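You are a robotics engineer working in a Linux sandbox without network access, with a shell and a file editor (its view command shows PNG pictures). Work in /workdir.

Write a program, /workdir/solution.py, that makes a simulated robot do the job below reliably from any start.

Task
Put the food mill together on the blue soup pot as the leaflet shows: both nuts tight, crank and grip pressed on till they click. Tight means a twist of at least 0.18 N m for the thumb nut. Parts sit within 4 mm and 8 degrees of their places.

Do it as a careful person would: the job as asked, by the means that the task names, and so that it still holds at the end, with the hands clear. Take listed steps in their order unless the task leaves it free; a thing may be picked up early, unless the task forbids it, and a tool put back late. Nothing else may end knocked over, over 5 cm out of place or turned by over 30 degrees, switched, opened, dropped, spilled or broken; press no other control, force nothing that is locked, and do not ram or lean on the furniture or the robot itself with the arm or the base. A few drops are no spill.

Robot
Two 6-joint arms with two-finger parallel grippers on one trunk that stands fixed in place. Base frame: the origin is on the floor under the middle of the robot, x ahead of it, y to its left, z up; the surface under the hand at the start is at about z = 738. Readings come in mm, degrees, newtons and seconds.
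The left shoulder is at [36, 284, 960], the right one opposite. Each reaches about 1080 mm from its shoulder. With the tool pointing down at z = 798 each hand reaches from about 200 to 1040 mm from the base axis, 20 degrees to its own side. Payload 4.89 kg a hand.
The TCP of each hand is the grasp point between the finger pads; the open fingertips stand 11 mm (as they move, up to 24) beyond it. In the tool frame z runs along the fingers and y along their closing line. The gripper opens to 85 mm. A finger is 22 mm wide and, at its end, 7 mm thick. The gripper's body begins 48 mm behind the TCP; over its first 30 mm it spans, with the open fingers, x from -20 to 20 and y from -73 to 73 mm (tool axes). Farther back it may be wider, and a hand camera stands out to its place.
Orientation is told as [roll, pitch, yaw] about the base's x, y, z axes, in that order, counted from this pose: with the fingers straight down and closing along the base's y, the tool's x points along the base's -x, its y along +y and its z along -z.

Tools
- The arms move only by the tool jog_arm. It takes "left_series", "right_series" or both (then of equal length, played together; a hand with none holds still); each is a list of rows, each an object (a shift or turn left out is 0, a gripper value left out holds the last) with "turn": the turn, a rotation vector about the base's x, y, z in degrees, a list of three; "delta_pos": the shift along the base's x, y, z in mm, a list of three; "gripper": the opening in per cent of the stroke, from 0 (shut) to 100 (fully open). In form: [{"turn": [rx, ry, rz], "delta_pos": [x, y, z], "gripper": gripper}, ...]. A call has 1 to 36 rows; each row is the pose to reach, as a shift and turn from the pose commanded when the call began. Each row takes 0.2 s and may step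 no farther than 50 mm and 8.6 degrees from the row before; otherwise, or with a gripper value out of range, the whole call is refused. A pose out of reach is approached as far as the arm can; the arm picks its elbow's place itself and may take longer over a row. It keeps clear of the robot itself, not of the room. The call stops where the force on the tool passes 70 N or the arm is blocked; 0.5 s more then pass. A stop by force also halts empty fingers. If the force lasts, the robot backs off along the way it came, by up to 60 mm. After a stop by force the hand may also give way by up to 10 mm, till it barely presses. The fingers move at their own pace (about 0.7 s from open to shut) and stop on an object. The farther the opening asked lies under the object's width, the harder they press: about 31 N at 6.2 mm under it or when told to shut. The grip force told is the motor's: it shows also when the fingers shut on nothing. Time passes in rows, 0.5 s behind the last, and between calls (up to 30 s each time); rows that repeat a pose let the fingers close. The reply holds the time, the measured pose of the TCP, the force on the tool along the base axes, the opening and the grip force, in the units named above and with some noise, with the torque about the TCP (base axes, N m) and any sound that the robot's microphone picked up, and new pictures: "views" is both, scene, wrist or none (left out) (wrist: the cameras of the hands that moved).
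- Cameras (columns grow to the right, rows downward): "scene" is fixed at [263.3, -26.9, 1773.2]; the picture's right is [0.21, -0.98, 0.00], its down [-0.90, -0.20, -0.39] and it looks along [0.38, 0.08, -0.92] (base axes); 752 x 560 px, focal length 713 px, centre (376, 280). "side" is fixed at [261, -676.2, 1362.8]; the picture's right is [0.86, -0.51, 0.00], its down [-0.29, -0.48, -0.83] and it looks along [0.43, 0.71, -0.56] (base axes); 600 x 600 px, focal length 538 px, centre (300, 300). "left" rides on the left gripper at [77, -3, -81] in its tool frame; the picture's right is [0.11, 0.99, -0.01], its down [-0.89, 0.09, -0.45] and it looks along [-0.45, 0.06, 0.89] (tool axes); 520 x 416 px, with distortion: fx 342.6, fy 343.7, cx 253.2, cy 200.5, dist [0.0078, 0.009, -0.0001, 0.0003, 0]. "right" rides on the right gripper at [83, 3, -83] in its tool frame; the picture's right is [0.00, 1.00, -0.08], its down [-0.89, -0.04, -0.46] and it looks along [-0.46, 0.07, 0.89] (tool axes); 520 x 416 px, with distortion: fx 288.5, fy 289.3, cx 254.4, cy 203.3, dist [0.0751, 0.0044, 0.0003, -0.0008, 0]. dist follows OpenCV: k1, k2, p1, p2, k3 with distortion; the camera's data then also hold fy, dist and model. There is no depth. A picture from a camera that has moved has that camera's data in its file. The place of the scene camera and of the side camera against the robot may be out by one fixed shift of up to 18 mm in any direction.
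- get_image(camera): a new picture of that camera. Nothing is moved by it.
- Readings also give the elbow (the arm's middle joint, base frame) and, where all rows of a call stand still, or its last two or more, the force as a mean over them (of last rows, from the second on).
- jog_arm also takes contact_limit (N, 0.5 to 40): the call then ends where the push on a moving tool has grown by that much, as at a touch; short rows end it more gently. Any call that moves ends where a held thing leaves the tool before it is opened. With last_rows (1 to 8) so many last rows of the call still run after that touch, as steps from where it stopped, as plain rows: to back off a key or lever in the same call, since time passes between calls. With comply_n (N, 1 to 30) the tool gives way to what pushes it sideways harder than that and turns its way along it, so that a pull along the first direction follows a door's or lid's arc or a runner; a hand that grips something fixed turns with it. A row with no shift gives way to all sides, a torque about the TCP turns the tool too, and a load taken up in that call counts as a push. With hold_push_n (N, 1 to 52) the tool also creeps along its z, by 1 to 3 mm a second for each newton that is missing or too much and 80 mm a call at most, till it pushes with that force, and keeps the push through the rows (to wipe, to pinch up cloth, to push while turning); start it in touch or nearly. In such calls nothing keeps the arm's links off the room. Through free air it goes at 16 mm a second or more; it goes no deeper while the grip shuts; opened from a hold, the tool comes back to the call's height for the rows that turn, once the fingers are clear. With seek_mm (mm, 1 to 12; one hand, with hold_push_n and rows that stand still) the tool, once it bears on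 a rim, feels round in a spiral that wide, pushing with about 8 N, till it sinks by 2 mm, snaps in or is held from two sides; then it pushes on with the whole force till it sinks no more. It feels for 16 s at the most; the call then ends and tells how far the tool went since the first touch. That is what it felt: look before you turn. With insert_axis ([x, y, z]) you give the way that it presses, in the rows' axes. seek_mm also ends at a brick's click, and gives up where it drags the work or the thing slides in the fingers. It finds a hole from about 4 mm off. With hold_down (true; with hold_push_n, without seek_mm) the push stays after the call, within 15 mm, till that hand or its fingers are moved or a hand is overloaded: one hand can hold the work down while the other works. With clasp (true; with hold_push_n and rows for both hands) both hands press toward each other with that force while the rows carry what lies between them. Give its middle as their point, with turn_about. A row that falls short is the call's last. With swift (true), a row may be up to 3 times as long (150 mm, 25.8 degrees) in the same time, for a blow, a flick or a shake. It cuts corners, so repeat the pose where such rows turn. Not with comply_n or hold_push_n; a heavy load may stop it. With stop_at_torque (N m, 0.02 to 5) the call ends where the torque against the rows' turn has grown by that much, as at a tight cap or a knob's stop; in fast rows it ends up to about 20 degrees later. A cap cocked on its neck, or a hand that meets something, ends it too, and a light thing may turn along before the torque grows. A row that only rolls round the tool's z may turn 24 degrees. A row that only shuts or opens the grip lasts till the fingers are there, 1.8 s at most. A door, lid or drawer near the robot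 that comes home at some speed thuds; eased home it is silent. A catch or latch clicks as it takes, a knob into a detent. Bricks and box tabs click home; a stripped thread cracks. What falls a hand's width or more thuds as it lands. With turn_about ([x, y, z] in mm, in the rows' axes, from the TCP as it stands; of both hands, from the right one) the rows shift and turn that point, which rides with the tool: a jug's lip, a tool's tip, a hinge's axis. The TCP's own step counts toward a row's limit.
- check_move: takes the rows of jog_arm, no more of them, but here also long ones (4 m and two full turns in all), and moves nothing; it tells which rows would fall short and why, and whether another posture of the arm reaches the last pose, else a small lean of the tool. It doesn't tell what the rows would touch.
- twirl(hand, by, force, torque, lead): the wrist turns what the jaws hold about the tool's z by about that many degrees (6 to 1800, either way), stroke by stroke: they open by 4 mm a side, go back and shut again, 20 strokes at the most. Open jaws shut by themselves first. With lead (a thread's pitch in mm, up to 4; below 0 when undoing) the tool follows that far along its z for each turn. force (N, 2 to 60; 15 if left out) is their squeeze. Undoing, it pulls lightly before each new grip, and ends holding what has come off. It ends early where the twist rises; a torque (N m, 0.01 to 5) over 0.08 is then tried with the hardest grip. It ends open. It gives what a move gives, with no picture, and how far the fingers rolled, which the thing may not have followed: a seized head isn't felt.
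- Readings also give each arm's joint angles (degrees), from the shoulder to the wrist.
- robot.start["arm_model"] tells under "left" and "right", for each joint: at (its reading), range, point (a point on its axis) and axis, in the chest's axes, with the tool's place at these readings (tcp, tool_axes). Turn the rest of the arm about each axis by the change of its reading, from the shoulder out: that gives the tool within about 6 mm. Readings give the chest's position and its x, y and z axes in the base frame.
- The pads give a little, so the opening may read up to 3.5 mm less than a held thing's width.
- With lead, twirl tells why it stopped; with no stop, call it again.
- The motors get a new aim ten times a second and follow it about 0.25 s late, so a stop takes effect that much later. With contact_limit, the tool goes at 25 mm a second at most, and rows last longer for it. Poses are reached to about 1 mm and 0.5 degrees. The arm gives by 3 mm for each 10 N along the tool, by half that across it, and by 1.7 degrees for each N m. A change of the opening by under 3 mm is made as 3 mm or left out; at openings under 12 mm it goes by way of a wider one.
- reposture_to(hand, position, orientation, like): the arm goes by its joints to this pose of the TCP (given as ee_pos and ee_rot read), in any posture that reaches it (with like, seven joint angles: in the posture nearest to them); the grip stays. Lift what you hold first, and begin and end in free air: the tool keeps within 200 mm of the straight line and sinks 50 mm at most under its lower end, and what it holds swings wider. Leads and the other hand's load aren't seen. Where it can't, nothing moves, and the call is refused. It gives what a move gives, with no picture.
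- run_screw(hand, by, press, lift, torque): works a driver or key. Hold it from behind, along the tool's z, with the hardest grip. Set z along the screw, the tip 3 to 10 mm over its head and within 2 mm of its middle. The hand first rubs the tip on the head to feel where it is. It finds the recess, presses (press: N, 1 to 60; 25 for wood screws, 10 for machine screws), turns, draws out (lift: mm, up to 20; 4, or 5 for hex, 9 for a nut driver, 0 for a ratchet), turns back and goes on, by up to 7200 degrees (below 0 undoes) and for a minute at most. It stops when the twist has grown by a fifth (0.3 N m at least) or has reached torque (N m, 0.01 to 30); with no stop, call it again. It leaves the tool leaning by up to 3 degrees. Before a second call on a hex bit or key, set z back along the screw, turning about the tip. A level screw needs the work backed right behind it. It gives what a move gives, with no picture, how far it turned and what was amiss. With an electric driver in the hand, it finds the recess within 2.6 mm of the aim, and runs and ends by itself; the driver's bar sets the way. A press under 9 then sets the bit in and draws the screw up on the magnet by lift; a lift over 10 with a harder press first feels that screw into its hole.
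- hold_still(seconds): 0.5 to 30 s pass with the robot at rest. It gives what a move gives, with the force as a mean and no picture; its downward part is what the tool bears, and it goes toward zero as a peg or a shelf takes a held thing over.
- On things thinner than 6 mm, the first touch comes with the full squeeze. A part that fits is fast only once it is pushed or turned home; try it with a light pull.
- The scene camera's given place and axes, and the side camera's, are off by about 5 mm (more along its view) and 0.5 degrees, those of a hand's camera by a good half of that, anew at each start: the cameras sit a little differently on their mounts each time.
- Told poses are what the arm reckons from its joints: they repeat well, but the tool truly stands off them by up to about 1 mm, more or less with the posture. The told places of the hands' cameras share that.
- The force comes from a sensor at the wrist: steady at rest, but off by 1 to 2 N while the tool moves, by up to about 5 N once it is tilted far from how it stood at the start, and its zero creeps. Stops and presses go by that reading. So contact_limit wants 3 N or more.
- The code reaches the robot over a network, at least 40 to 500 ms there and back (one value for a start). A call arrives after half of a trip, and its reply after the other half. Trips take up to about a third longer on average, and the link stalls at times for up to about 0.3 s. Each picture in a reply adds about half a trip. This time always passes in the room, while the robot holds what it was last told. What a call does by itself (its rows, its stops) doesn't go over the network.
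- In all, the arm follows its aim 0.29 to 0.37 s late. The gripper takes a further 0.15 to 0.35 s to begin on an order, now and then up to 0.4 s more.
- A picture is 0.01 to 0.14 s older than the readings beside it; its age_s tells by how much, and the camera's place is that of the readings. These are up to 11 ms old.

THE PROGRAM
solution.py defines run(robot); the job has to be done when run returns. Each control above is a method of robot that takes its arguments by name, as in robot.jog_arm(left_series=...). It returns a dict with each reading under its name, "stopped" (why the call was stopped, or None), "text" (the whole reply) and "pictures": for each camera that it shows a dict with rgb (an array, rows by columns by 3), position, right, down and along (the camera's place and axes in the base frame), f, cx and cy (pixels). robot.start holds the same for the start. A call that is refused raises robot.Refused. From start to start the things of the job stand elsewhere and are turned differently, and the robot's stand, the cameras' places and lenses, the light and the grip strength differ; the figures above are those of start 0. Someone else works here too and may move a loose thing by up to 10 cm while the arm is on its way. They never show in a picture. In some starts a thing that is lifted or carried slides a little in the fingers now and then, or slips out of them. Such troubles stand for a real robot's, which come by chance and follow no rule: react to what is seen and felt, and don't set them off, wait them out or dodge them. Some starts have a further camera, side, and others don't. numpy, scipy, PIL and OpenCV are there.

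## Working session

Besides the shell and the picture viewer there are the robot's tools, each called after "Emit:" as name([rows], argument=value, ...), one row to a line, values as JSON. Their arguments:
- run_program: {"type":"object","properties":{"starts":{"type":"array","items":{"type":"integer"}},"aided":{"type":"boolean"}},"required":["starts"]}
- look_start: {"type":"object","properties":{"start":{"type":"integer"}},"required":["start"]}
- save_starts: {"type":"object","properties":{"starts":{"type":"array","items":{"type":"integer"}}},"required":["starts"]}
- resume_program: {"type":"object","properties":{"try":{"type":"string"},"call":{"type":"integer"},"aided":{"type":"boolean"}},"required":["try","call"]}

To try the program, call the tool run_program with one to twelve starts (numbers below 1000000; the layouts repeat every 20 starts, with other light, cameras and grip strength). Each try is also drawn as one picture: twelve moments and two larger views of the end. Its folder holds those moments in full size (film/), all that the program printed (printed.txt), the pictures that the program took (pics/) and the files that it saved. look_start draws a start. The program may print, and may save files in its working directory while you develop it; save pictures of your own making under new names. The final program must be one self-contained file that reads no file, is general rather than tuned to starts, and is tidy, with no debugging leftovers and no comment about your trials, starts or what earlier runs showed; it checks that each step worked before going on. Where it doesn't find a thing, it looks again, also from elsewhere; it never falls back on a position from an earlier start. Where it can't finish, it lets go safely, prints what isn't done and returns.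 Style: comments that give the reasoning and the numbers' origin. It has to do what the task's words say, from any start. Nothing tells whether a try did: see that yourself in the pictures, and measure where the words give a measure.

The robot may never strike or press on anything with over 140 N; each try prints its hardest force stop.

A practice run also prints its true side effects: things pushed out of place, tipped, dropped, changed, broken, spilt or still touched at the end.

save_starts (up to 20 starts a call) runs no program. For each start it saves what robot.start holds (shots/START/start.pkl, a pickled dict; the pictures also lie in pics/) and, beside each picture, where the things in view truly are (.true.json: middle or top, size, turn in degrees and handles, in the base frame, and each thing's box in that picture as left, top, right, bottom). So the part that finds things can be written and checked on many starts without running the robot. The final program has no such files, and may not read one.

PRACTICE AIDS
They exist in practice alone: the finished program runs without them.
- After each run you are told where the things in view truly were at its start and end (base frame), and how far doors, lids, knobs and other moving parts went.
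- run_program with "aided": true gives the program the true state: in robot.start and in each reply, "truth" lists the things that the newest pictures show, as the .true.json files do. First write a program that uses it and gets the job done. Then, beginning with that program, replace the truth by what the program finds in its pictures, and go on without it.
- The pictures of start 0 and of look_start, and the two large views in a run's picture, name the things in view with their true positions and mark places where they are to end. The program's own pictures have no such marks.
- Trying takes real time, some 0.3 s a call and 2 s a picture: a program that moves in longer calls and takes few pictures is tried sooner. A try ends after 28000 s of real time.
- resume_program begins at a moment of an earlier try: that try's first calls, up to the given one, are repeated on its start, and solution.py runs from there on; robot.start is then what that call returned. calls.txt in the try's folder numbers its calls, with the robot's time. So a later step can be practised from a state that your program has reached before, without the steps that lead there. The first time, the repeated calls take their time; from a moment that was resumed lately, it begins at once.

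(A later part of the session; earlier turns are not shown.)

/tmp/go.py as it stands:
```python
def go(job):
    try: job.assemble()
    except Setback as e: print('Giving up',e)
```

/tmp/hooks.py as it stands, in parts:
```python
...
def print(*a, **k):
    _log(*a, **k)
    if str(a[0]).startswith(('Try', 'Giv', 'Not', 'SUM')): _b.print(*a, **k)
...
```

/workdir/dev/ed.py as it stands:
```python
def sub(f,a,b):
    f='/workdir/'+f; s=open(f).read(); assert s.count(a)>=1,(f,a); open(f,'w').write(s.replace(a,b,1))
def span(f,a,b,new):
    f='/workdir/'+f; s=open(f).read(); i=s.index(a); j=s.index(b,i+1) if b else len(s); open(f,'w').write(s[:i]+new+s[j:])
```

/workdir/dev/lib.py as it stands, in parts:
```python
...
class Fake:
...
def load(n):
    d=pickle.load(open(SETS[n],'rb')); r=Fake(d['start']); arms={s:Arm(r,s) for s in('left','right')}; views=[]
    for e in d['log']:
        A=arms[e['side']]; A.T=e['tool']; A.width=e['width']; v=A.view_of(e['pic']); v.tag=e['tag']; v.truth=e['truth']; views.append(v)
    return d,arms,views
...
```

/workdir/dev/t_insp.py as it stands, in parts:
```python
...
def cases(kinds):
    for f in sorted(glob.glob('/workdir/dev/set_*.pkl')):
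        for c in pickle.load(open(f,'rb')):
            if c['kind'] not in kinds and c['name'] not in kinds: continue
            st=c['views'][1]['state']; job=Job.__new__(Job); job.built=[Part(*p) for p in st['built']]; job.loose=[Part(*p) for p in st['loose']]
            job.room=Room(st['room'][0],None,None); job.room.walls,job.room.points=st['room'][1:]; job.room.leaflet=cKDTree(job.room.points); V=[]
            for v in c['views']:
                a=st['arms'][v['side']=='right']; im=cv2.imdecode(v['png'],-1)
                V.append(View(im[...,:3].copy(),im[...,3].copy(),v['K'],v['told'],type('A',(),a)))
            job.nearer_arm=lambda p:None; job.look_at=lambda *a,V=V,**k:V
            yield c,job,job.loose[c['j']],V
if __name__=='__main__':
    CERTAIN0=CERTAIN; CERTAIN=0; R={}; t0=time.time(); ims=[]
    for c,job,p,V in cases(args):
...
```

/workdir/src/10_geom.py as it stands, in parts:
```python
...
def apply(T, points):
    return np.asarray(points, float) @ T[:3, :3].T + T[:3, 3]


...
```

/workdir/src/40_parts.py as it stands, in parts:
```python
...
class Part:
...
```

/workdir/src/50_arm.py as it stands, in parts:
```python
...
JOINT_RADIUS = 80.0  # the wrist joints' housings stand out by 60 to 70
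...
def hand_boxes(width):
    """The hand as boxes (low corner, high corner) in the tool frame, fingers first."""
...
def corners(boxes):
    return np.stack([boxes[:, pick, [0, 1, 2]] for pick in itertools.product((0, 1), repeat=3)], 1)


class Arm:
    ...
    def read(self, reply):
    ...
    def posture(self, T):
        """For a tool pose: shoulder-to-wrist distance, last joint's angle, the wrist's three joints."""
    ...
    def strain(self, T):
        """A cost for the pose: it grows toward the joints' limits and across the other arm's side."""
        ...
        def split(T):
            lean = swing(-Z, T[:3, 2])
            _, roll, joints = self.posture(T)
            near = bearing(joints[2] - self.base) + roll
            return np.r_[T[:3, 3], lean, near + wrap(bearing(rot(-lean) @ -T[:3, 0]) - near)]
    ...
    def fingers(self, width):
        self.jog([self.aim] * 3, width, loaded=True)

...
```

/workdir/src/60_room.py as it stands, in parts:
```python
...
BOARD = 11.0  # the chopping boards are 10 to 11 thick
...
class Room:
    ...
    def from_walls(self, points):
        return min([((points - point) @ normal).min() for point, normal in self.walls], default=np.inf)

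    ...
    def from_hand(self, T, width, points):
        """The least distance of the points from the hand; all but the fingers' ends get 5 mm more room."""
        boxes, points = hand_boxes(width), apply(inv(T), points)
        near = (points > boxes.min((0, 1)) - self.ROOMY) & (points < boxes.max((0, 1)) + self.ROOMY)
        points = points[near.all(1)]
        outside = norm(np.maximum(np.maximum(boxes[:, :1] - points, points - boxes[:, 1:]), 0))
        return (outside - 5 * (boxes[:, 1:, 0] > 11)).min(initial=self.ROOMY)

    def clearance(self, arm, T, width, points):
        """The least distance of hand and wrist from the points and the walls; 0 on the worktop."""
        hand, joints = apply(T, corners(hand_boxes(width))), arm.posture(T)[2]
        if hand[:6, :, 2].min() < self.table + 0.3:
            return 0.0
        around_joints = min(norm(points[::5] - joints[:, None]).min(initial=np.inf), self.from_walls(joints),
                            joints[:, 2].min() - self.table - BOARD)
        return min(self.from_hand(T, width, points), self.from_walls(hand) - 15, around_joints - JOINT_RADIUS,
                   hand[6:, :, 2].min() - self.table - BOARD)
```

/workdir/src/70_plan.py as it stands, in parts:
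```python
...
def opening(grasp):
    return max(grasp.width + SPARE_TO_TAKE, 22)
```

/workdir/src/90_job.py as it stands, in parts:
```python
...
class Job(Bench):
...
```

```bash
cd /workdir && sed -e 's/CERTAIN=0;/CERTAIN=0; PLAIN=2;/' -e "s#set_\*.pkl#set_02*.pkl#" dev/t_insp.py > /tmp/t_force.py; (timeout 560 python3 /tmp/t_force.py crank nut spring > /tmp/a.txt 2>&1 & timeout 560 python3 /tmp/t_force.py disc paddle grip bar > /tmp/b.txt 2>&1; wait); cat /tmp/a.txt /tmp/b.txt
```

```text
crank odd 1 : 0.60 (024/140:651 [1 1 1] t88/90)
crank usual 16 : 0.71 0.71 0.72 0.73
nut odd 9 : 0.70 0.71 0.74 0.76
nut usual 36 : 0.78 0.79 0.80 0.80 0.86 (022/124:225 [ 1 -1  0] t7/0)
spring false 2 : 0.80 022/131:162 0.00
spring odd 1 : 0.68
spring usual 14 : 0.79 0.79 0.80 0.83
292 s
bar usual 17 : 0.81 0.82 0.82 0.83
disc false 1 : 0.45
disc usual 19 : 0.49 (024/140:133 [0 2 1] t11/10) 0.77 0.81 0.82
grip false 1 : 0.53
grip usual 20 : 0.83 0.83 0.84 0.84
paddle false 1 : 0.42
paddle usual 17 : 0.73 0.74 0.75 0.75
352 s
```

```bash
cd /workdir && awk '/CHAOS grip/{c=1} c' runs/024_start140/log.txt | cut -c1-150 | grep -v "jog_arm\|refit" | head -40; python3 - <<'EOF'
import pickle
d=pickle.load(open('/workdir/runs/024_start140/views.pkl','rb')); print(d['views'][-1]['state']['room'][:2], [v['call'] for v in d['views'][-6:]])
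EOF
```

```text
CHAOS grip #711 [643.  265.1 917.5]
Trying again: the grip has slipped out of the fingers.
CLEAR_HANDS #713 t=1962 cpu=131
LOOK_AT_MILL #717 t=1969 cpu=131
PLACE #719 t=0 cpu=132 grip
LOCATE #719 t=0 cpu=132 grip[619.2 328.2 747.6] y-87.3 t82.9
    follow #721 grip False d [0. 0. 0.] [0. 0. 0.] 0.08/1.00
    search grip 1 0.00 None
    search grip 1 0.00 None
    search grip 1 0.00 None
    search grip 1 0.00 None
LOOK_AT_MILL #723 t=0 cpu=132
    search grip 2 0.30 grip[614.6  54.2 802.6] y133.9 t82.0
    search grip 2 0.56 grip[614.2  58.5 822.7] y-83.0 t89.6
    search grip 2 0.42 grip[577.7  54.9 838.3] y-77.6 t82.0
    search grip 2 0.53 grip[567.3  49.  825.2] y-105.4 t95.2
    inspect grip[614.2  58.5 822.7] y-83.0 t89.6 None
    search grip 1 0.00 None
    search grip 1 0.00 None
    search grip 1 0.00 None
    search grip 1 0.00 None
    search grip 1 0.00 None
    search grip 1 0.00 None
    search grip 1 0.00 None
    search grip 1 0.00 None
    search grip 1 0.71 grip[818.7 607.1 749.2] y91.3 t82.0
    inspect grip[818.6 606.2 748.1] y91.8 t82.0 0.83
    plan None
RELAY #749 t=0 cpu=145 grip[818.6 606.2 748.1] y91.8 t82.0
    plan None
    plan None
    plan None
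    plan None
Trying again: no hand can get at the grip.
CLEAR_HANDS #749 t=0 cpu=146
LOOK_AT_MILL #749 t=0 cpu=146
PLACE #751 t=0 cpu=146 grip
LOCATE #751 t=0 cpu=146 grip[818.6 606.2 748.1] y91.8 t82.0
    inspect grip[818.6 606.6 747.8] y93.9 t82.0 0.82
    plan None
(np.float64(737.7701206539462), [(array([702.72916016, 651.94757126, 737.69561059]), array([-0.09584575, -0.9953962 , -0.        ])), (array([1030.23064716, -199.25200446, 1007.77012065]), array([-0.99766058,  0.06836203, -0.        ]))]) [776, 779, 781, 783, 786, 789]
```

```bash
cd /workdir && cat dev/t_relay.py; cat > /tmp/p.py <<'EOF'
import sys
__name__='x'
exec(open('/workdir/dev/lib.py').read())
d=pickle.load(open('/workdir/runs/024_start140/views.pkl','rb')); st=d['states'][749]
job=Job(Fake(d['start'])); job.built=[Part(*a) for a in st['built']]; job.loose=[Part(*a) for a in st['loose']]
job.room.table,job.room.walls,job.room.points=st['room']; job.room.leaflet=cKDTree(job.room.points)
p=job.loose[0]; A=job.arms[0]; R=[]
for name,ways in (('g',grasps),('m',makeshift_grasps)):
  for g in ways(p):
    T=p.T@g.T
    if T[2,2]<-.4 and A.strain(T)<np.inf:
        hand=apply(T,corners(hand_boxes(opening(g)))); W=job.room.from_walls
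        R.append((min(W(hand)-5,W(A.posture(T)[2])-80),name,T[:3,2].round(2),W(hand[[0,1,3,4]]),W(hand[[2,5]]),W(hand[6:]),W(A.posture(T)[2])-80,g.width))
for r in sorted(R,key=lambda r:-r[0])[:8]: print(r[1],r[2],np.round(r[3:]))
EOF
python3 /tmp/p.py
```

```text
"""python3 dev/t_relay.py case... : inspect, then plan seat / relay"""
__name__='x'
exec(open('/workdir/dev/t_insp.py').read())
for c,job,p,V in cases(args):
    if not c['truth'] or (c['name'] not in args and abs(c['truth']['tilt']-norm(RESTS[p.kind][0]))<20): continue
    st=pickle.load(open('/workdir/shots/%d/start.pkl'%(int(c['name'].split('/')[1].split(':')[0])%20),'rb')); job.arms=[Arm(Fake(st),s) for s in('left','right')]; job.overviews=[]; job.front=440
    if not job.inspect(p): print(c['name'],p.kind,'not seen'); continue
    b=board_points(V,p.centre,job.room.table,job.parts); t=time.time(); pl=job.plan_for_seat(p,b); out=[]
    job.take=lambda arm,part,g: out.append('w%.0f %s lean %d pick %.0f'%(g.width,arm.side,angle_between(g.T[:3,2],-Z),angle_between((part.T@g.T)[:3,2],-Z))); job.put_down=lambda arm,T: out.append('-> t%.0f %s'%(p.posed(T).tilt,T[:2,3]))
    if not pl:
        try: job.relay(p,b)
        except Setback as e: out.append('NONE')
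    print(c['name'],p.kind,p.centre,'t%.0f'%p.tilt,pl and 'direct %.0f lean %d'%(pl.cost,angle_between(pl.grasp.T[:3,2],-Z)) or '',*out,'%.0fs'%(time.time()-t))
m [ 0.24  0.71 -0.66] [ 9. 29. 10. 28. 40.]
m [ 0.22  0.84 -0.5 ] [ 8. 32. 39. 54. 34.]
m [ 0.22  0.84 -0.5 ] [ 7. 32. 38. 54. 38.]
m [-0.05  0.75 -0.66] [ 7. 26. 12. 31. 34.]
m [ 0.39  0.79 -0.47] [ 7. 30. 30. 45. 38.]
m [ 0.    0.71 -0.71] [ 9. 27.  5. 23. 40.]
m [ 0.28  0.84 -0.47] [ 5. 25. 45. 56. 29.]
m [ 0.18  0.68 -0.71] [ 6. 23.  3. 22. 38.]
```

```bash
cd /workdir && cat > /tmp/e.py <<'EOF'
exec(open('/workdir/dev/ed.py').read())
sub('src/60_room.py',"""        return min(self.from_hand(T, width, points), self.from_walls(hand) - 15, around_joints - JOINT_RADIUS,
                   hand[6:, :, 2].min() - self.table - BOARD)""","""        return min(self.from_hand(T, width, points), around_joints - JOINT_RADIUS,
                   self.from_walls(fingers) - 4, self.from_walls(body) - 15, body[..., 2].min() - self.table - BOARD)""")
sub('src/60_room.py',"""        hand, joints = apply(T, corners(hand_boxes(width))), arm.posture(T)[2]
        if hand[:6, :, 2].min() < self.table + 0.3:
            return 0.0
""","""        fingers, body = np.split(apply(T, corners(hand_boxes(width))), [6])
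        if fingers[..., 2].min() < self.table + 0.3:
            return 0.0
        joints = arm.posture(T)[2]
""")
EOF
python3 /tmp/e.py; python3 build.py;  python3 dev/resume.py 024_start140 751 /tmp/go.py ov
```

```text
1978 lines
```

Emit:
resume_program(try="024_start140", call=751, aided=true)

```text
start 140: the program ran to its end; ended at 2333 s after 125 calls; force stops 0; side effects: none; picture: runs/025_start140/film.png
truly, at the start (base frame, mm): blue soup pot middle [696.0, 70.0, 773.0], turned -76.0 degrees; mill hopper middle [782.0, 299.0, 784.0], turned -59.0 degrees; sieve disc middle [761.0, -155.0, 758.0], turned 48.0 degrees; mill paddle middle [817.0, -295.0, 788.0], turned -127.0 degrees; mill spring middle [604.0, 324.0, 761.0], turned 63.0 degrees; bridge bar middle [648.0, -174.0, 753.0], turned 99.0 degrees; thumb nut middle [681.0, -345.0, 747.0], turned 98.0 degrees; thumb nut middle [726.0, -263.0, 755.0], turned -77.0 degrees; mill crank middle [549.0, -176.0, 760.0], turned 7.0 degrees; red crank grip middle [662.0, 420.0, 761.0], turned 169.0 degrees; cherry board middle [688.0, -208.0, 743.0], turned -94.0 degrees; beech board middle [737.0, 300.0, 743.0], turned -103.0 degrees
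truly, at the end (base frame, mm): blue soup pot middle [696.0, 70.0, 773.0], turned -75.0 degrees; mill hopper middle [667.0, 63.0, 817.0], turned -75.0 degrees; sieve disc middle [696.0, 71.0, 793.0], turned 15.0 degrees; mill paddle middle [696.0, 72.0, 826.0], turned -76.0 degrees; mill spring middle [697.0, 72.0, 823.0], turned 14.0 degrees; bridge bar middle [696.0, 71.0, 841.0], turned -76.0 degrees; thumb nut middle [674.0, 153.0, 852.0], turned 1.0 degrees; thumb nut middle [718.0, -12.0, 852.0], turned -58.0 degrees; mill crank middle [703.0, 48.0, 866.0], turned -75.0 degrees; red crank grip middle [709.0, 22.0, 882.0], turned 109.0 degrees; beech board middle [737.0, 300.0, 743.0], turned -103.0 degrees; cherry board middle [688.0, -208.0, 743.0], turned -94.0 degrees; food mill leaflet middle [974.0, 5.0, 861.0], turned -94.0 degrees
Trying again: the fingers shut to 24 mm, which is not the grip.
SUM done 9 calls 125 pics 29 cpu 16
```

```bash
cd /workdir && python3 build.py dev/debug.py
rm -rf runs/01[0-6]*/pics runs/01[0-6]*/film
```

```text
2052 lines
```

Emit:
run_program(starts=[160,161,162,163,164,165,166,167,168,169,170,171], aided=true)

```text
start 160: the program ran to its end; ended at 1665 s after 606 calls; force stops 0; side effects: none; picture: runs/026_start160/film.png
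truly, at the start (base frame, mm): blue soup pot middle [696.0, 70.0, 773.0], turned -76.0 degrees; mill hopper middle [782.0, 299.0, 784.0], turned -59.0 degrees; sieve disc middle [761.0, -155.0, 758.0], turned 48.0 degrees; mill paddle middle [817.0, -295.0, 788.0], turned -127.0 degrees; mill spring middle [604.0, 324.0, 761.0], turned 63.0 degrees; bridge bar middle [648.0, -174.0, 753.0], turned 99.0 degrees; thumb nut middle [681.0, -345.0, 747.0], turned 98.0 degrees; thumb nut middle [726.0, -263.0, 755.0], turned -77.0 degrees; mill crank middle [549.0, -176.0, 760.0], turned 7.0 degrees; red crank grip middle [662.0, 420.0, 761.0], turned 169.0 degrees; beech board middle [737.0, 300.0, 743.0], turned -103.0 degrees; cherry board middle [688.0, -208.0, 743.0], turned -94.0 degrees
truly, at the end (base frame, mm): blue soup pot middle [696.0, 69.0, 773.0], turned -75.0 degrees; mill hopper middle [667.0, 59.0, 817.0], turned -75.0 degrees; sieve disc middle [695.0, 68.0, 793.0], turned 67.0 degrees; mill paddle middle [695.0, 68.0, 826.0], turned -69.0 degrees; mill spring middle [694.0, 69.0, 823.0], turned 50.0 degrees; bridge bar middle [695.0, 68.0, 841.0], turned 106.0 degrees; thumb nut middle [718.0, -16.0, 852.0], turned -112.0 degrees; thumb nut middle [673.0, 149.0, 852.0], turned 120.0 degrees; mill crank middle [703.0, 44.0, 866.0], turned -72.0 degrees; red crank grip middle [711.0, 19.0, 882.0], turned 168.0 degrees
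Trying again: the nut has slipped out of the fingers.
Trying again: the nut has slipped out of the fingers.
Trying again: the fingers met something on their way to the nut.
Trying again: the crank has slipped out of the fingers.
SUM done 9 calls 606 pics 156 cpu 118

start 161: the program ran to its end; ended at 1521 s after 503 calls; force stops 0; side effects: none; picture: runs/026_start161/film.png
truly, at the start (base frame, mm): blue soup pot middle [805.0, 35.0, 786.0], turned -153.0 degrees; mill hopper middle [863.0, 388.0, 796.0], turned 110.0 degrees; sieve disc middle [947.0, -153.0, 767.0], turned 151.0 degrees; mill paddle middle [1054.0, -338.0, 791.0], turned 44.0 degrees; mill spring middle [713.0, 381.0, 771.0], turned -103.0 degrees; bridge bar middle [835.0, -324.0, 762.0], turned 91.0 degrees; thumb nut middle [917.0, -385.0, 755.0], turned -150.0 degrees; thumb nut middle [757.0, -377.0, 755.0], turned 70.0 degrees; mill crank middle [797.0, -169.0, 769.0], turned -42.0 degrees; red crank grip middle [783.0, 229.0, 770.0], turned -23.0 degrees
truly, at the end (base frame, mm): blue soup pot middle [805.0, 34.0, 786.0], turned -152.0 degrees; mill hopper middle [820.0, 6.0, 833.0], turned 28.0 degrees; sieve disc middle [805.0, 33.0, 807.0], turned 137.0 degrees; mill paddle middle [805.0, 33.0, 843.0], turned 30.0 degrees; mill spring middle [804.0, 33.0, 840.0], turned -118.0 degrees; bridge bar middle [805.0, 34.0, 859.0], turned -152.0 degrees; thumb nut middle [887.0, 78.0, 872.0], turned 165.0 degrees; thumb nut middle [722.0, -9.0, 872.0], turned -19.0 degrees; mill crank middle [829.0, 46.0, 887.0], turned 29.0 degrees; red crank grip middle [854.0, 60.0, 904.0], turned 43.0 degrees
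SUM done 9 calls 503 pics 131 cpu 122

start 162: the program ran to its end; ended at 1268 s after 477 calls; force stops 0; side effects: none; picture: runs/026_start162/film.png
truly, at the start (base frame, mm): blue soup pot middle [687.0, 89.0, 788.0], turned -167.0 degrees; mill hopper middle [673.0, 458.0, 799.0], turned 35.0 degrees; sieve disc middle [711.0, -64.0, 769.0], turned -137.0 degrees; mill paddle middle [792.0, -234.0, 803.0], turned -176.0 degrees; mill spring middle [505.0, 342.0, 773.0], turned 115.0 degrees; bridge bar middle [614.0, -150.0, 764.0], turned -83.0 degrees; thumb nut middle [517.0, -84.0, 766.0], turned 41.0 degrees; thumb nut middle [497.0, -136.0, 766.0], turned 98.0 degrees; mill crank middle [529.0, -326.0, 762.0], turned 155.0 degrees; red crank grip middle [762.0, 281.0, 772.0], turned 164.0 degrees; cherry board middle [644.0, -143.0, 754.0], turned -86.0 degrees; beech board middle [637.0, 366.0, 754.0], turned -81.0 degrees
truly, at the end (base frame, mm): blue soup pot middle [688.0, 89.0, 788.0], turned -167.0 degrees; mill hopper middle [680.0, 124.0, 837.0], turned -168.0 degrees; sieve disc middle [688.0, 91.0, 810.0], turned 147.0 degrees; mill paddle middle [689.0, 92.0, 847.0], turned -166.0 degrees; mill spring middle [689.0, 92.0, 844.0], turned 97.0 degrees; bridge bar middle [688.0, 93.0, 864.0], turned -168.0 degrees; thumb nut middle [780.0, 111.0, 877.0], turned -28.0 degrees; thumb nut middle [594.0, 72.0, 877.0], turned -33.0 degrees; mill crank middle [662.0, 85.0, 892.0], turned -167.0 degrees; red crank grip middle [632.0, 79.0, 909.0], turned 165.0 degrees
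SUM done 9 calls 477 pics 122 cpu 86

start 163: the program ran to its end; ended at 1798 s after 650 calls; force stops 0; side effects: none; picture: runs/026_start163/film.png
truly, at the start (base frame, mm): blue soup pot middle [791.0, 25.0, 779.0], turned -106.0 degrees; mill hopper middle [837.0, 358.0, 789.0], turned 163.0 degrees; sieve disc middle [834.0, -174.0, 762.0], turned 15.0 degrees; mill paddle middle [896.0, -372.0, 789.0], turned -117.0 degrees; mill spring middle [652.0, 374.0, 765.0], turned 70.0 degrees; bridge bar middle [718.0, -241.0, 757.0], turned -81.0 degrees; thumb nut middle [657.0, -379.0, 750.0], turned 79.0 degrees; thumb nut middle [672.0, -337.0, 760.0], turned -153.0 degrees; mill crank middle [631.0, -187.0, 764.0], turned -60.0 degrees; red crank grip middle [630.0, 239.0, 765.0], turned -152.0 degrees; cherry board middle [748.0, -220.0, 748.0], turned -88.0 degrees; beech board middle [772.0, 303.0, 748.0], turned -102.0 degrees
truly, at the end (base frame, mm): blue soup pot middle [791.0, 25.0, 779.0], turned -105.0 degrees; mill hopper middle [760.0, 33.0, 824.0], turned -104.0 degrees; sieve disc middle [789.0, 26.0, 799.0], turned 43.0 degrees; mill paddle middle [790.0, 27.0, 833.0], turned -104.0 degrees; mill spring middle [789.0, 26.0, 830.0], turned 1.0 degrees; bridge bar middle [789.0, 26.0, 848.0], turned 76.0 degrees; thumb nut middle [768.0, -58.0, 860.0], turned 170.0 degrees; thumb nut middle [811.0, 110.0, 860.0], turned -53.0 degrees; mill crank middle [784.0, 2.0, 874.0], turned -104.0 degrees; red crank grip middle [777.0, -25.0, 890.0], turned -176.0 degrees
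Trying again: the hopper has slipped out of the fingers.
Trying again: the paddle has slipped out of the fingers.
Trying again: the fingers shut to 0 mm, which is not the spring.
Trying again: the fingers shut to 0 mm, which is not the spring.
Trying again: the fingers shut to 0 mm, which is not the spring.
Trying again: the fingers shut to 0 mm, which is not the bar.
SUM done 9 calls 650 pics 166 cpu 124

start 164: the program ran to its end; ended at 2020 s after 731 calls; force stops 0; side effects: mill nut0 on the floor; picture: runs/026_start164/film.png
truly, at the start (base frame, mm): blue soup pot middle [638.0, -13.0, 769.0], turned -143.0 degrees; mill hopper middle [683.0, -285.0, 780.0], turned 11.0 degrees; sieve disc middle [787.0, 289.0, 753.0], turned 75.0 degrees; mill paddle middle [778.0, 123.0, 784.0], turned 2.0 degrees; mill spring middle [575.0, -314.0, 756.0], turned -39.0 degrees; bridge bar middle [712.0, 252.0, 748.0], turned 92.0 degrees; thumb nut middle [648.0, 229.0, 750.0], turned 61.0 degrees; thumb nut middle [520.0, -295.0, 740.0], turned 153.0 degrees; mill crank middle [647.0, 297.0, 755.0], turned 50.0 degrees; red crank grip middle [544.0, 172.0, 745.0], turned 126.0 degrees; cherry board middle [719.0, 232.0, 738.0], turned -90.0 degrees; beech board middle [688.0, -335.0, 738.0], turned -85.0 degrees
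truly, at the end (base frame, mm): blue soup pot middle [728.0, 36.0, 769.0], turned -136.0 degrees; mill hopper middle [572.0, -114.0, 770.0], turned 28.0 degrees; sieve disc middle [559.0, -87.0, 745.0], turned 44.0 degrees; mill paddle middle [560.0, -86.0, 779.0], turned 37.0 degrees; mill spring middle [560.0, -87.0, 776.0], turned -16.0 degrees; bridge bar middle [559.0, -86.0, 794.0], turned -151.0 degrees; thumb nut middle [-1122.0, 295.0, 5.0], turned 98.0 degrees; thumb nut middle [481.0, -129.0, 806.0], turned -10.0 degrees; mill crank middle [647.0, 297.0, 755.0], turned 50.0 degrees; red crank grip middle [544.0, 172.0, 745.0], turned 126.0 degrees
Trying again: the nut has slipped out of the fingers.
Trying again: the pot has been moved.
Trying again: the pot is nowhere to be seen.
Trying again: the pot is nowhere to be seen.
Trying again: the pot is nowhere to be seen.
Trying again: the pot is nowhere to be seen.
Giving up: the pot is nowhere to be seen. Not done: nut, crank, grip, setting the mill true on the pot.
SUM done 6 calls 731 pics 254 cpu 521

start 165: the program ran to its end; ended at 1395 s after 497 calls; force stops 0; side effects: none; picture: runs/026_start165/film.png
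truly, at the start (base frame, mm): blue soup pot middle [547.0, 139.0, 770.0], turned -99.0 degrees; mill hopper middle [605.0, 430.0, 780.0], turned -109.0 degrees; sieve disc middle [666.0, -22.0, 753.0], turned -53.0 degrees; mill paddle middle [749.0, -174.0, 784.0], turned -33.0 degrees; mill spring middle [469.0, 314.0, 756.0], turned -26.0 degrees; bridge bar middle [502.0, -265.0, 746.0], turned -87.0 degrees; thumb nut middle [492.0, -37.0, 750.0], turned 4.0 degrees; thumb nut middle [548.0, -269.0, 740.0], turned 94.0 degrees; mill crank middle [633.0, -283.0, 745.0], turned -177.0 degrees; red crank grip middle [479.0, 365.0, 755.0], turned -81.0 degrees; cherry board middle [618.0, -110.0, 738.0], turned -81.0 degrees; beech board middle [593.0, 385.0, 738.0], turned -88.0 degrees
truly, at the end (base frame, mm): blue soup pot middle [547.0, 139.0, 770.0], turned -99.0 degrees; mill hopper middle [516.0, 143.0, 816.0], turned -99.0 degrees; sieve disc middle [547.0, 139.0, 791.0], turned -41.0 degrees; mill paddle middle [547.0, 140.0, 825.0], turned 84.0 degrees; mill spring middle [546.0, 140.0, 822.0], turned -104.0 degrees; bridge bar middle [546.0, 139.0, 841.0], turned 81.0 degrees; thumb nut middle [561.0, 227.0, 853.0], turned -49.0 degrees; thumb nut middle [532.0, 50.0, 853.0], turned -18.0 degrees; mill crank middle [544.0, 113.0, 868.0], turned -97.0 degrees; red crank grip middle [540.0, 85.0, 884.0], turned -9.0 degrees; beech board middle [593.0, 385.0, 738.0], turned -88.0 degrees
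Trying again: the nut has slipped out of the fingers.
SUM done 9 calls 497 pics 127 cpu 88

start 166: the program ran to its end; ended at 1248 s after 488 calls; force stops 0; side effects: none; picture: runs/026_start166/film.png
truly, at the start (base frame, mm): blue soup pot middle [612.0, 69.0, 770.0], turned -178.0 degrees; mill hopper middle [794.0, -165.0, 782.0], turned 177.0 degrees; sieve disc middle [808.0, 378.0, 754.0], turned -106.0 degrees; mill paddle middle [595.0, 491.0, 786.0], turned 106.0 degrees; mill spring middle [594.0, -148.0, 757.0], turned 174.0 degrees; bridge bar middle [709.0, 478.0, 748.0], turned -129.0 degrees; thumb nut middle [694.0, 347.0, 751.0], turned 39.0 degrees; thumb nut middle [686.0, -331.0, 751.0], turned -3.0 degrees; mill crank middle [611.0, -272.0, 756.0], turned 15.0 degrees; red crank grip middle [513.0, 355.0, 746.0], turned -65.0 degrees; beech board middle [718.0, -228.0, 738.0], turned -103.0 degrees; cherry board middle [693.0, 374.0, 738.0], turned 89.0 degrees
truly, at the end (base frame, mm): blue soup pot middle [612.0, 69.0, 770.0], turned -178.0 degrees; mill hopper middle [612.0, 100.0, 817.0], turned -177.0 degrees; sieve disc middle [614.0, 68.0, 792.0], turned -135.0 degrees; mill paddle middle [614.0, 68.0, 827.0], turned 2.0 degrees; mill spring middle [614.0, 67.0, 824.0], turned -157.0 degrees; bridge bar middle [613.0, 68.0, 843.0], turned -178.0 degrees; thumb nut middle [522.0, 64.0, 855.0], turned -15.0 degrees; thumb nut middle [705.0, 72.0, 855.0], turned -51.0 degrees; mill crank middle [587.0, 66.0, 870.0], turned -174.0 degrees; red crank grip middle [558.0, 63.0, 886.0], turned -174.0 degrees
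Trying again: the disc has been moved.
SUM done 9 calls 488 pics 127 cpu 93

start 167: the program ran to its end; ended at 1233 s after 464 calls; force stops 0; side effects: none; picture: runs/026_start167/film.png
truly, at the start (base frame, mm): blue soup pot middle [699.0, 33.0, 781.0], turned -17.0 degrees; mill hopper middle [777.0, 315.0, 792.0], turned -82.0 degrees; sieve disc middle [783.0, -224.0, 763.0], turned 87.0 degrees; mill paddle middle [787.0, -378.0, 796.0], turned -45.0 degrees; mill spring middle [659.0, 409.0, 766.0], turned 118.0 degrees; bridge bar middle [686.0, -247.0, 757.0], turned -54.0 degrees; thumb nut middle [568.0, -202.0, 760.0], turned -4.0 degrees; thumb nut middle [544.0, -391.0, 750.0], turned -118.0 degrees; mill crank middle [604.0, -323.0, 765.0], turned -168.0 degrees; red crank grip middle [633.0, 275.0, 766.0], turned 162.0 degrees; beech board middle [758.0, 291.0, 747.0], turned -95.0 degrees; cherry board middle [707.0, -263.0, 747.0], turned -96.0 degrees
truly, at the end (base frame, mm): blue soup pot middle [699.0, 33.0, 781.0], turned -17.0 degrees; mill hopper middle [708.0, 64.0, 828.0], turned 163.0 degrees; sieve disc middle [700.0, 34.0, 802.0], turned 115.0 degrees; mill paddle middle [700.0, 34.0, 838.0], turned -16.0 degrees; mill spring middle [700.0, 34.0, 835.0], turned 61.0 degrees; bridge bar middle [698.0, 33.0, 855.0], turned -16.0 degrees; thumb nut middle [610.0, 60.0, 867.0], turned -78.0 degrees; thumb nut middle [788.0, 7.0, 867.0], turned 166.0 degrees; mill crank middle [673.0, 41.0, 882.0], turned 164.0 degrees; red crank grip middle [645.0, 50.0, 899.0], turned -177.0 degrees
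SUM done 9 calls 464 pics 121 cpu 86

start 168: the program ran to its end; ended at 2143 s after 842 calls; force stops 0; side effects: none; picture: runs/026_start168/film.png
truly, at the start (base frame, mm): blue soup pot middle [724.0, -82.0, 769.0], turned -105.0 degrees; mill hopper middle [786.0, 194.0, 780.0], turned -66.0 degrees; sieve disc middle [807.0, -286.0, 753.0], turned -150.0 degrees; mill paddle middle [808.0, -464.0, 783.0], turned -136.0 degrees; mill spring middle [587.0, 178.0, 756.0], turned 64.0 degrees; bridge bar middle [670.0, -343.0, 747.0], turned -28.0 degrees; thumb nut middle [624.0, -403.0, 750.0], turned 42.0 degrees; thumb nut middle [558.0, -420.0, 750.0], turned 40.0 degrees; mill crank middle [703.0, -482.0, 745.0], turned -12.0 degrees; red crank grip middle [621.0, 211.0, 755.0], turned 100.0 degrees; cherry board middle [706.0, -327.0, 738.0], turned -99.0 degrees; beech board middle [746.0, 211.0, 738.0], turned -107.0 degrees
truly, at the end (base frame, mm): blue soup pot middle [724.0, -82.0, 769.0], turned -105.0 degrees; mill hopper middle [695.0, -69.0, 814.0], turned -112.0 degrees; sieve disc middle [723.0, -79.0, 790.0], turned -136.0 degrees; mill paddle middle [724.0, -79.0, 823.0], turned -129.0 degrees; mill spring middle [724.0, -79.0, 820.0], turned -15.0 degrees; bridge bar middle [723.0, -80.0, 838.0], turned 68.0 degrees; thumb nut middle [755.0, 1.0, 850.0], turned -35.0 degrees; thumb nut middle [691.0, -161.0, 850.0], turned -64.0 degrees; mill crank middle [707.0, -99.0, 864.0], turned -129.0 degrees; red crank grip middle [721.0, -105.0, 799.0], turned -48.0 degrees
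Trying again: the paddle has slipped out of the fingers.
Trying again: the paddle has slipped out of the fingers.
Trying again: the nut has slipped out of the fingers.
Trying again: the left arm fell short.
Trying again: the grip does not sit in its place.
Trying again: the grip is nowhere to be seen.
Trying again: the grip is nowhere to be seen.
Trying again: the grip is nowhere to be seen.
Giving up: the grip is nowhere to be seen. Not done: grip, setting the mill true on the pot.
SUM done 8 calls 842 pics 275 cpu 160

start 169: the program ran to its end; ended at 1525 s after 493 calls; force stops 0; side effects: none; picture: runs/026_start169/film.png
truly, at the start (base frame, mm): blue soup pot middle [674.0, -8.0, 776.0], turned 14.0 degrees; mill hopper middle [753.0, 278.0, 787.0], turned 136.0 degrees; sieve disc middle [713.0, -192.0, 758.0], turned -89.0 degrees; mill paddle middle [790.0, -346.0, 791.0], turned -14.0 degrees; mill spring middle [580.0, 323.0, 761.0], turned -76.0 degrees; bridge bar middle [611.0, -248.0, 753.0], turned -68.0 degrees; thumb nut middle [575.0, -302.0, 755.0], turned -55.0 degrees; thumb nut middle [552.0, -358.0, 755.0], turned 94.0 degrees; mill crank middle [532.0, -171.0, 760.0], turned -68.0 degrees; red crank grip middle [559.0, 199.0, 761.0], turned -133.0 degrees; cherry board middle [646.0, -238.0, 743.0], turned -87.0 degrees; beech board middle [721.0, 268.0, 743.0], turned -99.0 degrees
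truly, at the end (base frame, mm): blue soup pot middle [674.0, -9.0, 776.0], turned 15.0 degrees; mill hopper middle [665.0, 22.0, 824.0], turned -165.0 degrees; sieve disc middle [674.0, -10.0, 798.0], turned -74.0 degrees; mill paddle middle [675.0, -9.0, 834.0], turned 14.0 degrees; mill spring middle [675.0, -10.0, 830.0], turned -90.0 degrees; bridge bar middle [674.0, -10.0, 850.0], turned 15.0 degrees; thumb nut middle [763.0, 14.0, 862.0], turned -61.0 degrees; thumb nut middle [583.0, -33.0, 862.0], turned 85.0 degrees; mill crank middle [648.0, -17.0, 877.0], turned -164.0 degrees; red crank grip middle [620.0, -25.0, 894.0], turned 143.0 degrees
SUM done 9 calls 493 pics 124 cpu 92

start 170: the program ran to its end; ended at 1377 s after 501 calls; force stops 0; side effects: none; picture: runs/026_start170/film.png
truly, at the start (base frame, mm): blue soup pot middle [790.0, -69.0, 783.0], turned -162.0 degrees; mill hopper middle [735.0, 175.0, 795.0], turned -54.0 degrees; sieve disc middle [769.0, -220.0, 768.0], turned -146.0 degrees; mill paddle middle [810.0, -360.0, 799.0], turned 93.0 degrees; mill spring middle [619.0, 168.0, 771.0], turned -65.0 degrees; bridge bar middle [668.0, -352.0, 762.0], turned -90.0 degrees; thumb nut middle [742.0, -487.0, 754.0], turned 31.0 degrees; thumb nut middle [539.0, -474.0, 754.0], turned -180.0 degrees; mill crank middle [580.0, -262.0, 770.0], turned 105.0 degrees; red crank grip middle [626.0, 117.0, 770.0], turned -123.0 degrees; beech board middle [742.0, 185.0, 752.0], turned -82.0 degrees; cherry board middle [702.0, -299.0, 752.0], turned -85.0 degrees
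truly, at the end (base frame, mm): blue soup pot middle [790.0, -69.0, 783.0], turned -162.0 degrees; mill hopper middle [780.0, -40.0, 828.0], turned -162.0 degrees; sieve disc middle [789.0, -70.0, 804.0], turned -158.0 degrees; mill paddle middle [790.0, -69.0, 838.0], turned -163.0 degrees; mill spring middle [789.0, -70.0, 834.0], turned -41.0 degrees; bridge bar middle [789.0, -70.0, 853.0], turned 18.0 degrees; thumb nut middle [706.0, -97.0, 865.0], turned -84.0 degrees; thumb nut middle [873.0, -42.0, 865.0], turned 54.0 degrees; mill crank middle [765.0, -76.0, 879.0], turned -165.0 degrees; red crank grip middle [738.0, -84.0, 895.0], turned 51.0 degrees
Trying again: the nut has slipped out of the fingers.
SUM done 9 calls 501 pics 130 cpu 95

start 171: the program ran to its end; ended at 1344 s after 514 calls; force stops 0; side effects: none; picture: runs/026_start171/film.png
truly, at the start (base frame, mm): blue soup pot middle [774.0, 77.0, 776.0], turned 164.0 degrees; mill hopper middle [859.0, 358.0, 787.0], turned -138.0 degrees; sieve disc middle [862.0, -86.0, 758.0], turned -93.0 degrees; mill paddle middle [905.0, -290.0, 791.0], turned -97.0 degrees; mill spring middle [693.0, 333.0, 761.0], turned -119.0 degrees; bridge bar middle [799.0, -208.0, 752.0], turned -160.0 degrees; thumb nut middle [760.0, -310.0, 755.0], turned 49.0 degrees; thumb nut middle [631.0, -249.0, 750.0], turned -92.0 degrees; mill crank middle [658.0, -140.0, 760.0], turned 117.0 degrees; red crank grip middle [676.0, 470.0, 751.0], turned 172.0 degrees; cherry board middle [775.0, -178.0, 742.0], turned -85.0 degrees; beech board middle [819.0, 348.0, 742.0], turned -110.0 degrees
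truly, at the end (base frame, mm): blue soup pot middle [774.0, 76.0, 776.0], turned 164.0 degrees; mill hopper middle [783.0, 109.0, 825.0], turned 164.0 degrees; sieve disc middle [775.0, 77.0, 799.0], turned -82.0 degrees; mill paddle middle [775.0, 77.0, 835.0], turned -19.0 degrees; mill spring middle [774.0, 77.0, 832.0], turned -138.0 degrees; bridge bar middle [774.0, 78.0, 851.0], turned 164.0 degrees; thumb nut middle [865.0, 52.0, 864.0], turned -28.0 degrees; thumb nut middle [683.0, 103.0, 864.0], turned -156.0 degrees; mill crank middle [748.0, 86.0, 880.0], turned 163.0 degrees; red crank grip middle [720.0, 95.0, 897.0], turned -96.0 degrees
SUM done 9 calls 514 pics 131 cpu 83
```

```bash
cd /workdir && awk '/PLACE.*nut/{c++} c>=1' runs/026_start164/log.txt | grep -v "search\|contact_limit': 7} ->   \|twirl" | sed -e "s/: the force on the tool changed by as[a-z ]*//" -e "s/{'stopped.*//" | cut -c1-160 | awk '/Trying again: the nut/{p=NR} {a[NR]=$0} END{for(i=p-12;i<p+48;i++) print a[i]}'
```

```text
DRAW_NEARER #217 t=0 cpu=68
LOCATE #217 t=0 cpu=68 nut[647.4 228.3 744. ] y-145.6 t0.0
    refit #219 hopper [643.3 -12.3] 38.5 d [5.  0.5] 0.0 0.87/0.09
    inspect nut[647.5 228.8 742.8] y-142.1 t0.0 0.88
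    plan left cost 2 lean 0
TAKE #225 t=0 cpu=70 left nut[647.5 228.8 742.8] y-142.1 t0.0
    follow #228 nut True d [-0.2  0.2  0. ] [ 0. -0.  0.] 0.86/1.00
      #229 jog_arm {'contact_limit': 5} ->   pos [647.9, 229.0, 769.8] F [0.9, 0.2, -0.1] w 37.4 
      #231 jog_arm {'contact_limit': 12} ->   pos [647.7, 228.9, 794.2] F [1.0, -0.3, -0.9] w 25.2 
    held #232 nut shift [-0.8 -0.1 -0. ] turn [-0.1 -0.4 -0. ] sup 0.93/0.65
INSERT #232 t=0 cpu=70 left
      #233 jog_arm {} -> stopped in row 6 (left hand): the held thing left the tool; the comman thud pos [657.7, 142.6, 905.1] F [0.3, -0.3, -0.1] w 0.0 
Trying again: the nut has slipped out of the fingers.
CLEAR_HANDS #233 t=483 cpu=70
      #234 jog_arm {} ->  thud, thud pos [657.6, 142.6, 904.9] F [0.6, -0.2, -0.4] w 15.8 
      #235 jog_arm {'contact_limit': 10} ->   pos [657.3, 142.7, 925.1] F [1.0, -0.6, -0.8] w 15.8 
LOOK_AT_MILL #237 t=490 cpu=70
    refit #240 hopper [638.3 -12.4] 38.5 d [-0.   0.3] 0.0 0.80/0.70
PLACE #240 t=0 cpu=71 nut
DRAW_NEARER #240 t=0 cpu=71
LOCATE #240 t=0 cpu=71 nut[651.2 202.3 733.1] y-126.2 t0.6
    refit #243 hopper [639.2 -13.9] 38.5 d [ 0.9 -1.5] 0.0 0.75/0.06
    follow #243 nut False d [0. 0. 0.] [0. 0. 0.] 0.02/1.00
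LOOK_AT_MILL #245 t=0 cpu=71
    refit #250 hopper [638.4 -12.4] 38.7 d [0.2 0. ] 0.2 0.82/1.42
    inspect nut[ 521.3 -294.6  733.8] y135.8 t3.0 0.87
    plan right cost 1 lean 0
TAKE #294 t=0 cpu=80 right nut[ 521.3 -294.6  733.8] y135.8 t3.0
    follow #297 nut True d [-0.6 -0.3 -0.3] [-0. -0.  0.] 0.94/1.00
      #298 jog_arm {'contact_limit': 5} ->   pos [519.5, -294.6, 760.2] F [-0.7, -0.3, 0.6] w 37.1 
      #300 jog_arm {'contact_limit': 12} ->   pos [519.0, -294.4, 784.9] F [0.0, -0.5, -0.4] w 25.6 
    held #301 nut shift [-0.2  0.1 -0. ] turn [-0.   3.3  0. ] sup 0.92/0.69
INSERT #301 t=0 cpu=81 right
    held #303 nut shift [ 0. -0.  0.] turn [-0.   0.1 -0. ] sup 0.84/0.70
    held #305 nut shift [ 0. -0.  0.] turn [ 0.   0.1 -0. ] sup 0.84/0.69
    refit #305 hopper [638.6 -11.9] 38.7 d [0.1 0.6] 0.0 0.81/0.85
    held #309 nut shift [ 0. -0.  0.] turn [-0.  0.  0.] sup 0.75/0.70
    refit #309 hopper [639.1 -11.6] 38.4 d [0.5 0.3] -0.3 0.85/0.20
      #311 jog_arm {'contact_limit': 4} -> stopped in row 6 (right hand)[569.4, -67.3, 876.6] F [-0.4, -0.5, 1.0] w 25.6 
      #312 jog_arm {'hold_push_n': 4} ->   pos [570.9, -65.4, 876.2] F [-1.6, 0.0, 3.7] w 25.6 
    thread True
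      #317 jog_arm {'contact_limit': 10} ->   pos [571.4, -63.7, 896.0] F [-1.1, 0.3, 0.3] w 33.5 
CONFIRM #319 t=650 cpu=81 right nut[570.6 -66.5 849.7] y29.7 t0.3
    refit #323 hopper [639.6 -11.4] 38.7 d [1.1 0.5] -0.0 0.84/1.34
    confirm 0.91/2.00 nut[570.7 -66.5 849. ] y23.9 t0.4
    built True nut[570.7 -66.5 842.1] y23.9 t0.0
CLEAR_HANDS #323 t=0 cpu=82
TIGHTEN #323 t=0 cpu=82 nut[570.7 -66.5 842.1] y23.9 t0.0
    refit #325 hopper [640.  -11.3] 38.6 d [0.3 0.1] -0.2 0.85/0.38
      #349 jog_arm {'contact_limit': 10} ->   pos [570.5, -66.2, 888.5] F [0.3, 0.2, -1.5] w 33.8 
The nut took a twist of 0.27 N m.
CLEAR_HANDS #351 t=856 cpu=83
The nut is on.
PLACE #351 t=856 cpu=83 nut
DRAW_NEARER #351 t=856 cpu=83
LOCATE #351 t=856 cpu=83 nut[ 520.6 -294.8  732.5] y-21.4 t0.0
    refit #353 hopper [640.  -11.3] 37.6 d [0. 0.] -1.0 0.00/0.00
    follow #353 nut False d [0. 0. 0.] [0. 0. 0.] 0.06/1.00
LOOK_AT_MILL #355 t=0 cpu=83
    refit #359 hopper [640.  -14.8] 36.6 d [-0.  -3.5] -2.0 0.76/1.39
```

```bash
cd /workdir && python3 dev/tv.py 026_start164 228 270 nut pot | cut -c1-150;  awk '/LOOK_AT_MILL #355/{c=1} c' runs/026_start164/log.txt | grep -v "search nut\|contact_limit': 7} ->   \|twirl" | cut -c1-160 | head -22;  python3 dev/tv.py 026_start164 353 410 hopper pot | cut -c1-150
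```

```text
228 l [648. 229. 814.] pot[638 -13 769] y-143 t0 nut[648 229 750] y61 t0 nut[ 520 -295  740] y153 t0
232 l [648. 229. 794.] pot[638 -13 769] y-143 t0 nut[648 229 775] y61 t0 nut[ 520 -295  740] y153 t0
240 r [656. -11. 972.] pot[638 -13 769] y-143 t0 nut[-1122   295     5] y98 t90 nut[ 520 -295  740] y153 t0
243 l [537. 172. 906.] pot[638 -13 769] y-143 t0 nut[-1122   295     5] y98 t90 nut[ 520 -295  740] y153 t0
245 l [606. 204. 942.] pot[638 -13 769] y-143 t0 nut[-1122   295     5] y98 t90 nut[ 520 -295  740] y153 t0
248 r [656. -11. 973.] pot[638 -13 769] y-143 t0 nut[-1122   295     5] y98 t90 nut[ 520 -295  740] y153 t0
250 r [631. -79. 960.] pot[638 -13 769] y-143 t0 nut[-1122   295     5] y98 t90 nut[ 520 -295  740] y153 t0
253 l [641. 147. 942.] pot[638 -13 769] y-143 t0 nut[-1122   295     5] y98 t90 nut[ 520 -295  740] y153 t0
255 l [536. 207. 942.] pot[638 -13 769] y-143 t0 nut[-1122   295     5] y98 t90 nut[ 520 -295  740] y153 t0
257 l [641. 260. 943.] pot[638 -13 769] y-143 t0 nut[-1122   295     5] y98 t90 nut[ 520 -295  740] y153 t0
259 l [533. 285. 936.] pot[638 -13 769] y-143 t0 nut[-1122   295     5] y98 t90 nut[ 520 -295  740] y153 t0
261 l [693. 283. 935.] pot[638 -13 769] y-143 t0 nut[-1122   295     5] y98 t90 nut[ 520 -295  740] y153 t0
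263 l [534. 108. 936.] pot[638 -13 769] y-143 t0 nut[-1122   295     5] y98 t90 nut[ 520 -295  740] y153 t0
265 l [694. 102. 935.] pot[638 -13 769] y-143 t0 nut[-1122   295     5] y98 t90 nut[ 520 -295  740] y153 t0
267 l [833. 281. 935.] pot[638 -13 769] y-143 t0 nut[-1122   295     5] y98 t90 nut[ 520 -295  740] y153 t0
269 l [373. 290. 935.] pot[638 -13 769] y-143 t0 nut[-1122   295     5] y98 t90 nut[ 520 -295  740] y153 t0
LOOK_AT_MILL #355 t=0 cpu=83
    refit #359 hopper [640.  -14.8] 36.6 d [-0.  -3.5] -2.0 0.76/1.39
    inspect nut[569.6 -66.6 842.3] y41.9 t0.0 0.87
    plan right cost 3 lean 0
TAKE #363 t=0 cpu=90 right nut[569.6 -66.6 842.3] y41.9 t0.0
    follow #365 nut True d [ 0.4  0.4 -0.1] [-0.  0. -0.] 0.91/0.73
      #366 jog_arm {'contact_limit': 5} ->   pos [570.0, -66.0, 869.0] F [-0.1, 0.3, 0.2] w 37.4 
      #368 jog_arm {'contact_limit': 12} ->   pos [569.4, -66.5, 893.6] F [0.7, -0.1, -4.1] w 25.6 
    held #369 nut shift [-0.6 -0.  -0.1] turn [-0.4  5.6  0. ] sup 0.79/0.68
INSERT #369 t=0 cpu=90 right
    held #371 nut shift [1.  0.  4.7] turn [-0.   9.2 -0. ] sup 0.56/0.71
    held #374 nut shift [-0.  0.  0.] turn [ 0.  -0.1 -0. ] sup 0.57/0.72
    refit #374 hopper [636.5 -14.4] 51.6 d [-3.4  0.5] 15.0 0.06/0.97
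SPOT_MILL #374 t=0 cpu=91
    search hopper 2 0.28 hopper[725.   33.3 776.6] y-145.1 t3.8
    refit #374 hopper [724.6  33.4] 64.4 d [-0.4  0.1] 27.9 0.36/0.65
Trying again: the pot has been moved.
CLEAR_HANDS #374 t=0 cpu=97
PUT_DOWN #374 t=0 cpu=97 right
      #376 jog_arm {'contact_limit': 7} -> stopped in row 4 (right hand): the force on the tool changed by as muc  pos [565.2, -68.4, 902.2] F [0.0, -1.2, -2.8]
      #378 jog_arm {'contact_limit': 10} ->   pos [560.3, -70.7, 921.5] F [-0.3, -0.9, -0.8] w 32.8 
LOOK_AT_MILL #380 t=913 cpu=97
353 r [ 522. -283.  947.] pot[638 -13 769] y-143 t0 hopper[658 -40 813] y36 t0
355 r [ 519. -284.  959.] pot[638 -13 769] y-143 t0 hopper[658 -40 813] y36 t0
357 r [648.  -2. 972.] pot[638 -13 769] y-143 t0 hopper[658 -40 813] y36 t0
359 r [679. -68. 961.] pot[638 -13 769] y-143 t0 hopper[658 -40 813] y36 t0
361 r [595. -42. 910.] pot[638 -13 769] y-143 t0 hopper[658 -40 813] y36 t0
363 r [587. -55. 917.] pot[638 -13 769] y-143 t0 hopper[658 -40 813] y36 t0
365 r [570. -66. 914.] pot[638 -13 769] y-143 t0 hopper[658 -40 813] y36 t0
369 r [569. -66. 894.] pot[638 -14 769] y-143 t0 hopper[651 -43 824] y36 t9
371 r [678. -24. 906.] pot[729  32 769] y-131 t0 hopper[747   9 829] y48 t14
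374 r [618.  66. 906.] pot[729  34 769] y-132 t0 hopper[677  -5 849] y-25 t10
382 r [648.  -6. 973.] pot[728  36 769] y-136 t0 hopper[ 572 -114  770] y28 t0
384 r [634.  -5. 995.] pot[728  36 769] y-136 t0 hopper[ 572 -114  770] y28 t0
386 r [669. -65. 996.] pot[728  36 769] y-136 t0 hopper[ 572 -114  770] y28 t0
388 r [563.  -5. 996.] pot[728  36 769] y-136 t0 hopper[ 572 -114  770] y28 t0
391 l [720. 101. 970.] pot[728  36 769] y-136 t0 hopper[ 572 -114  770] y28 t0
394 r [583. -85. 953.] pot[728  36 769] y-136 t0 hopper[ 572 -114  770] y28 t0
397 l [536. 107. 935.] pot[728  36 769] y-136 t0 hopper[ 572 -114  770] y28 t0
400 r [736. -85. 952.] pot[728  36 769] y-136 t0 hopper[ 572 -114  770] y28 t0
403 l [695. 102. 936.] pot[728  36 769] y-136 t0 hopper[ 572 -114  770] y28 t0
406 r [421. -84. 953.] pot[728  36 769] y-136 t0 hopper[ 572 -114  770] y28 t0
409 l [377.  80. 935.] pot[728  36 769] y-136 t0 hopper[ 572 -114  770] y28 t0
```

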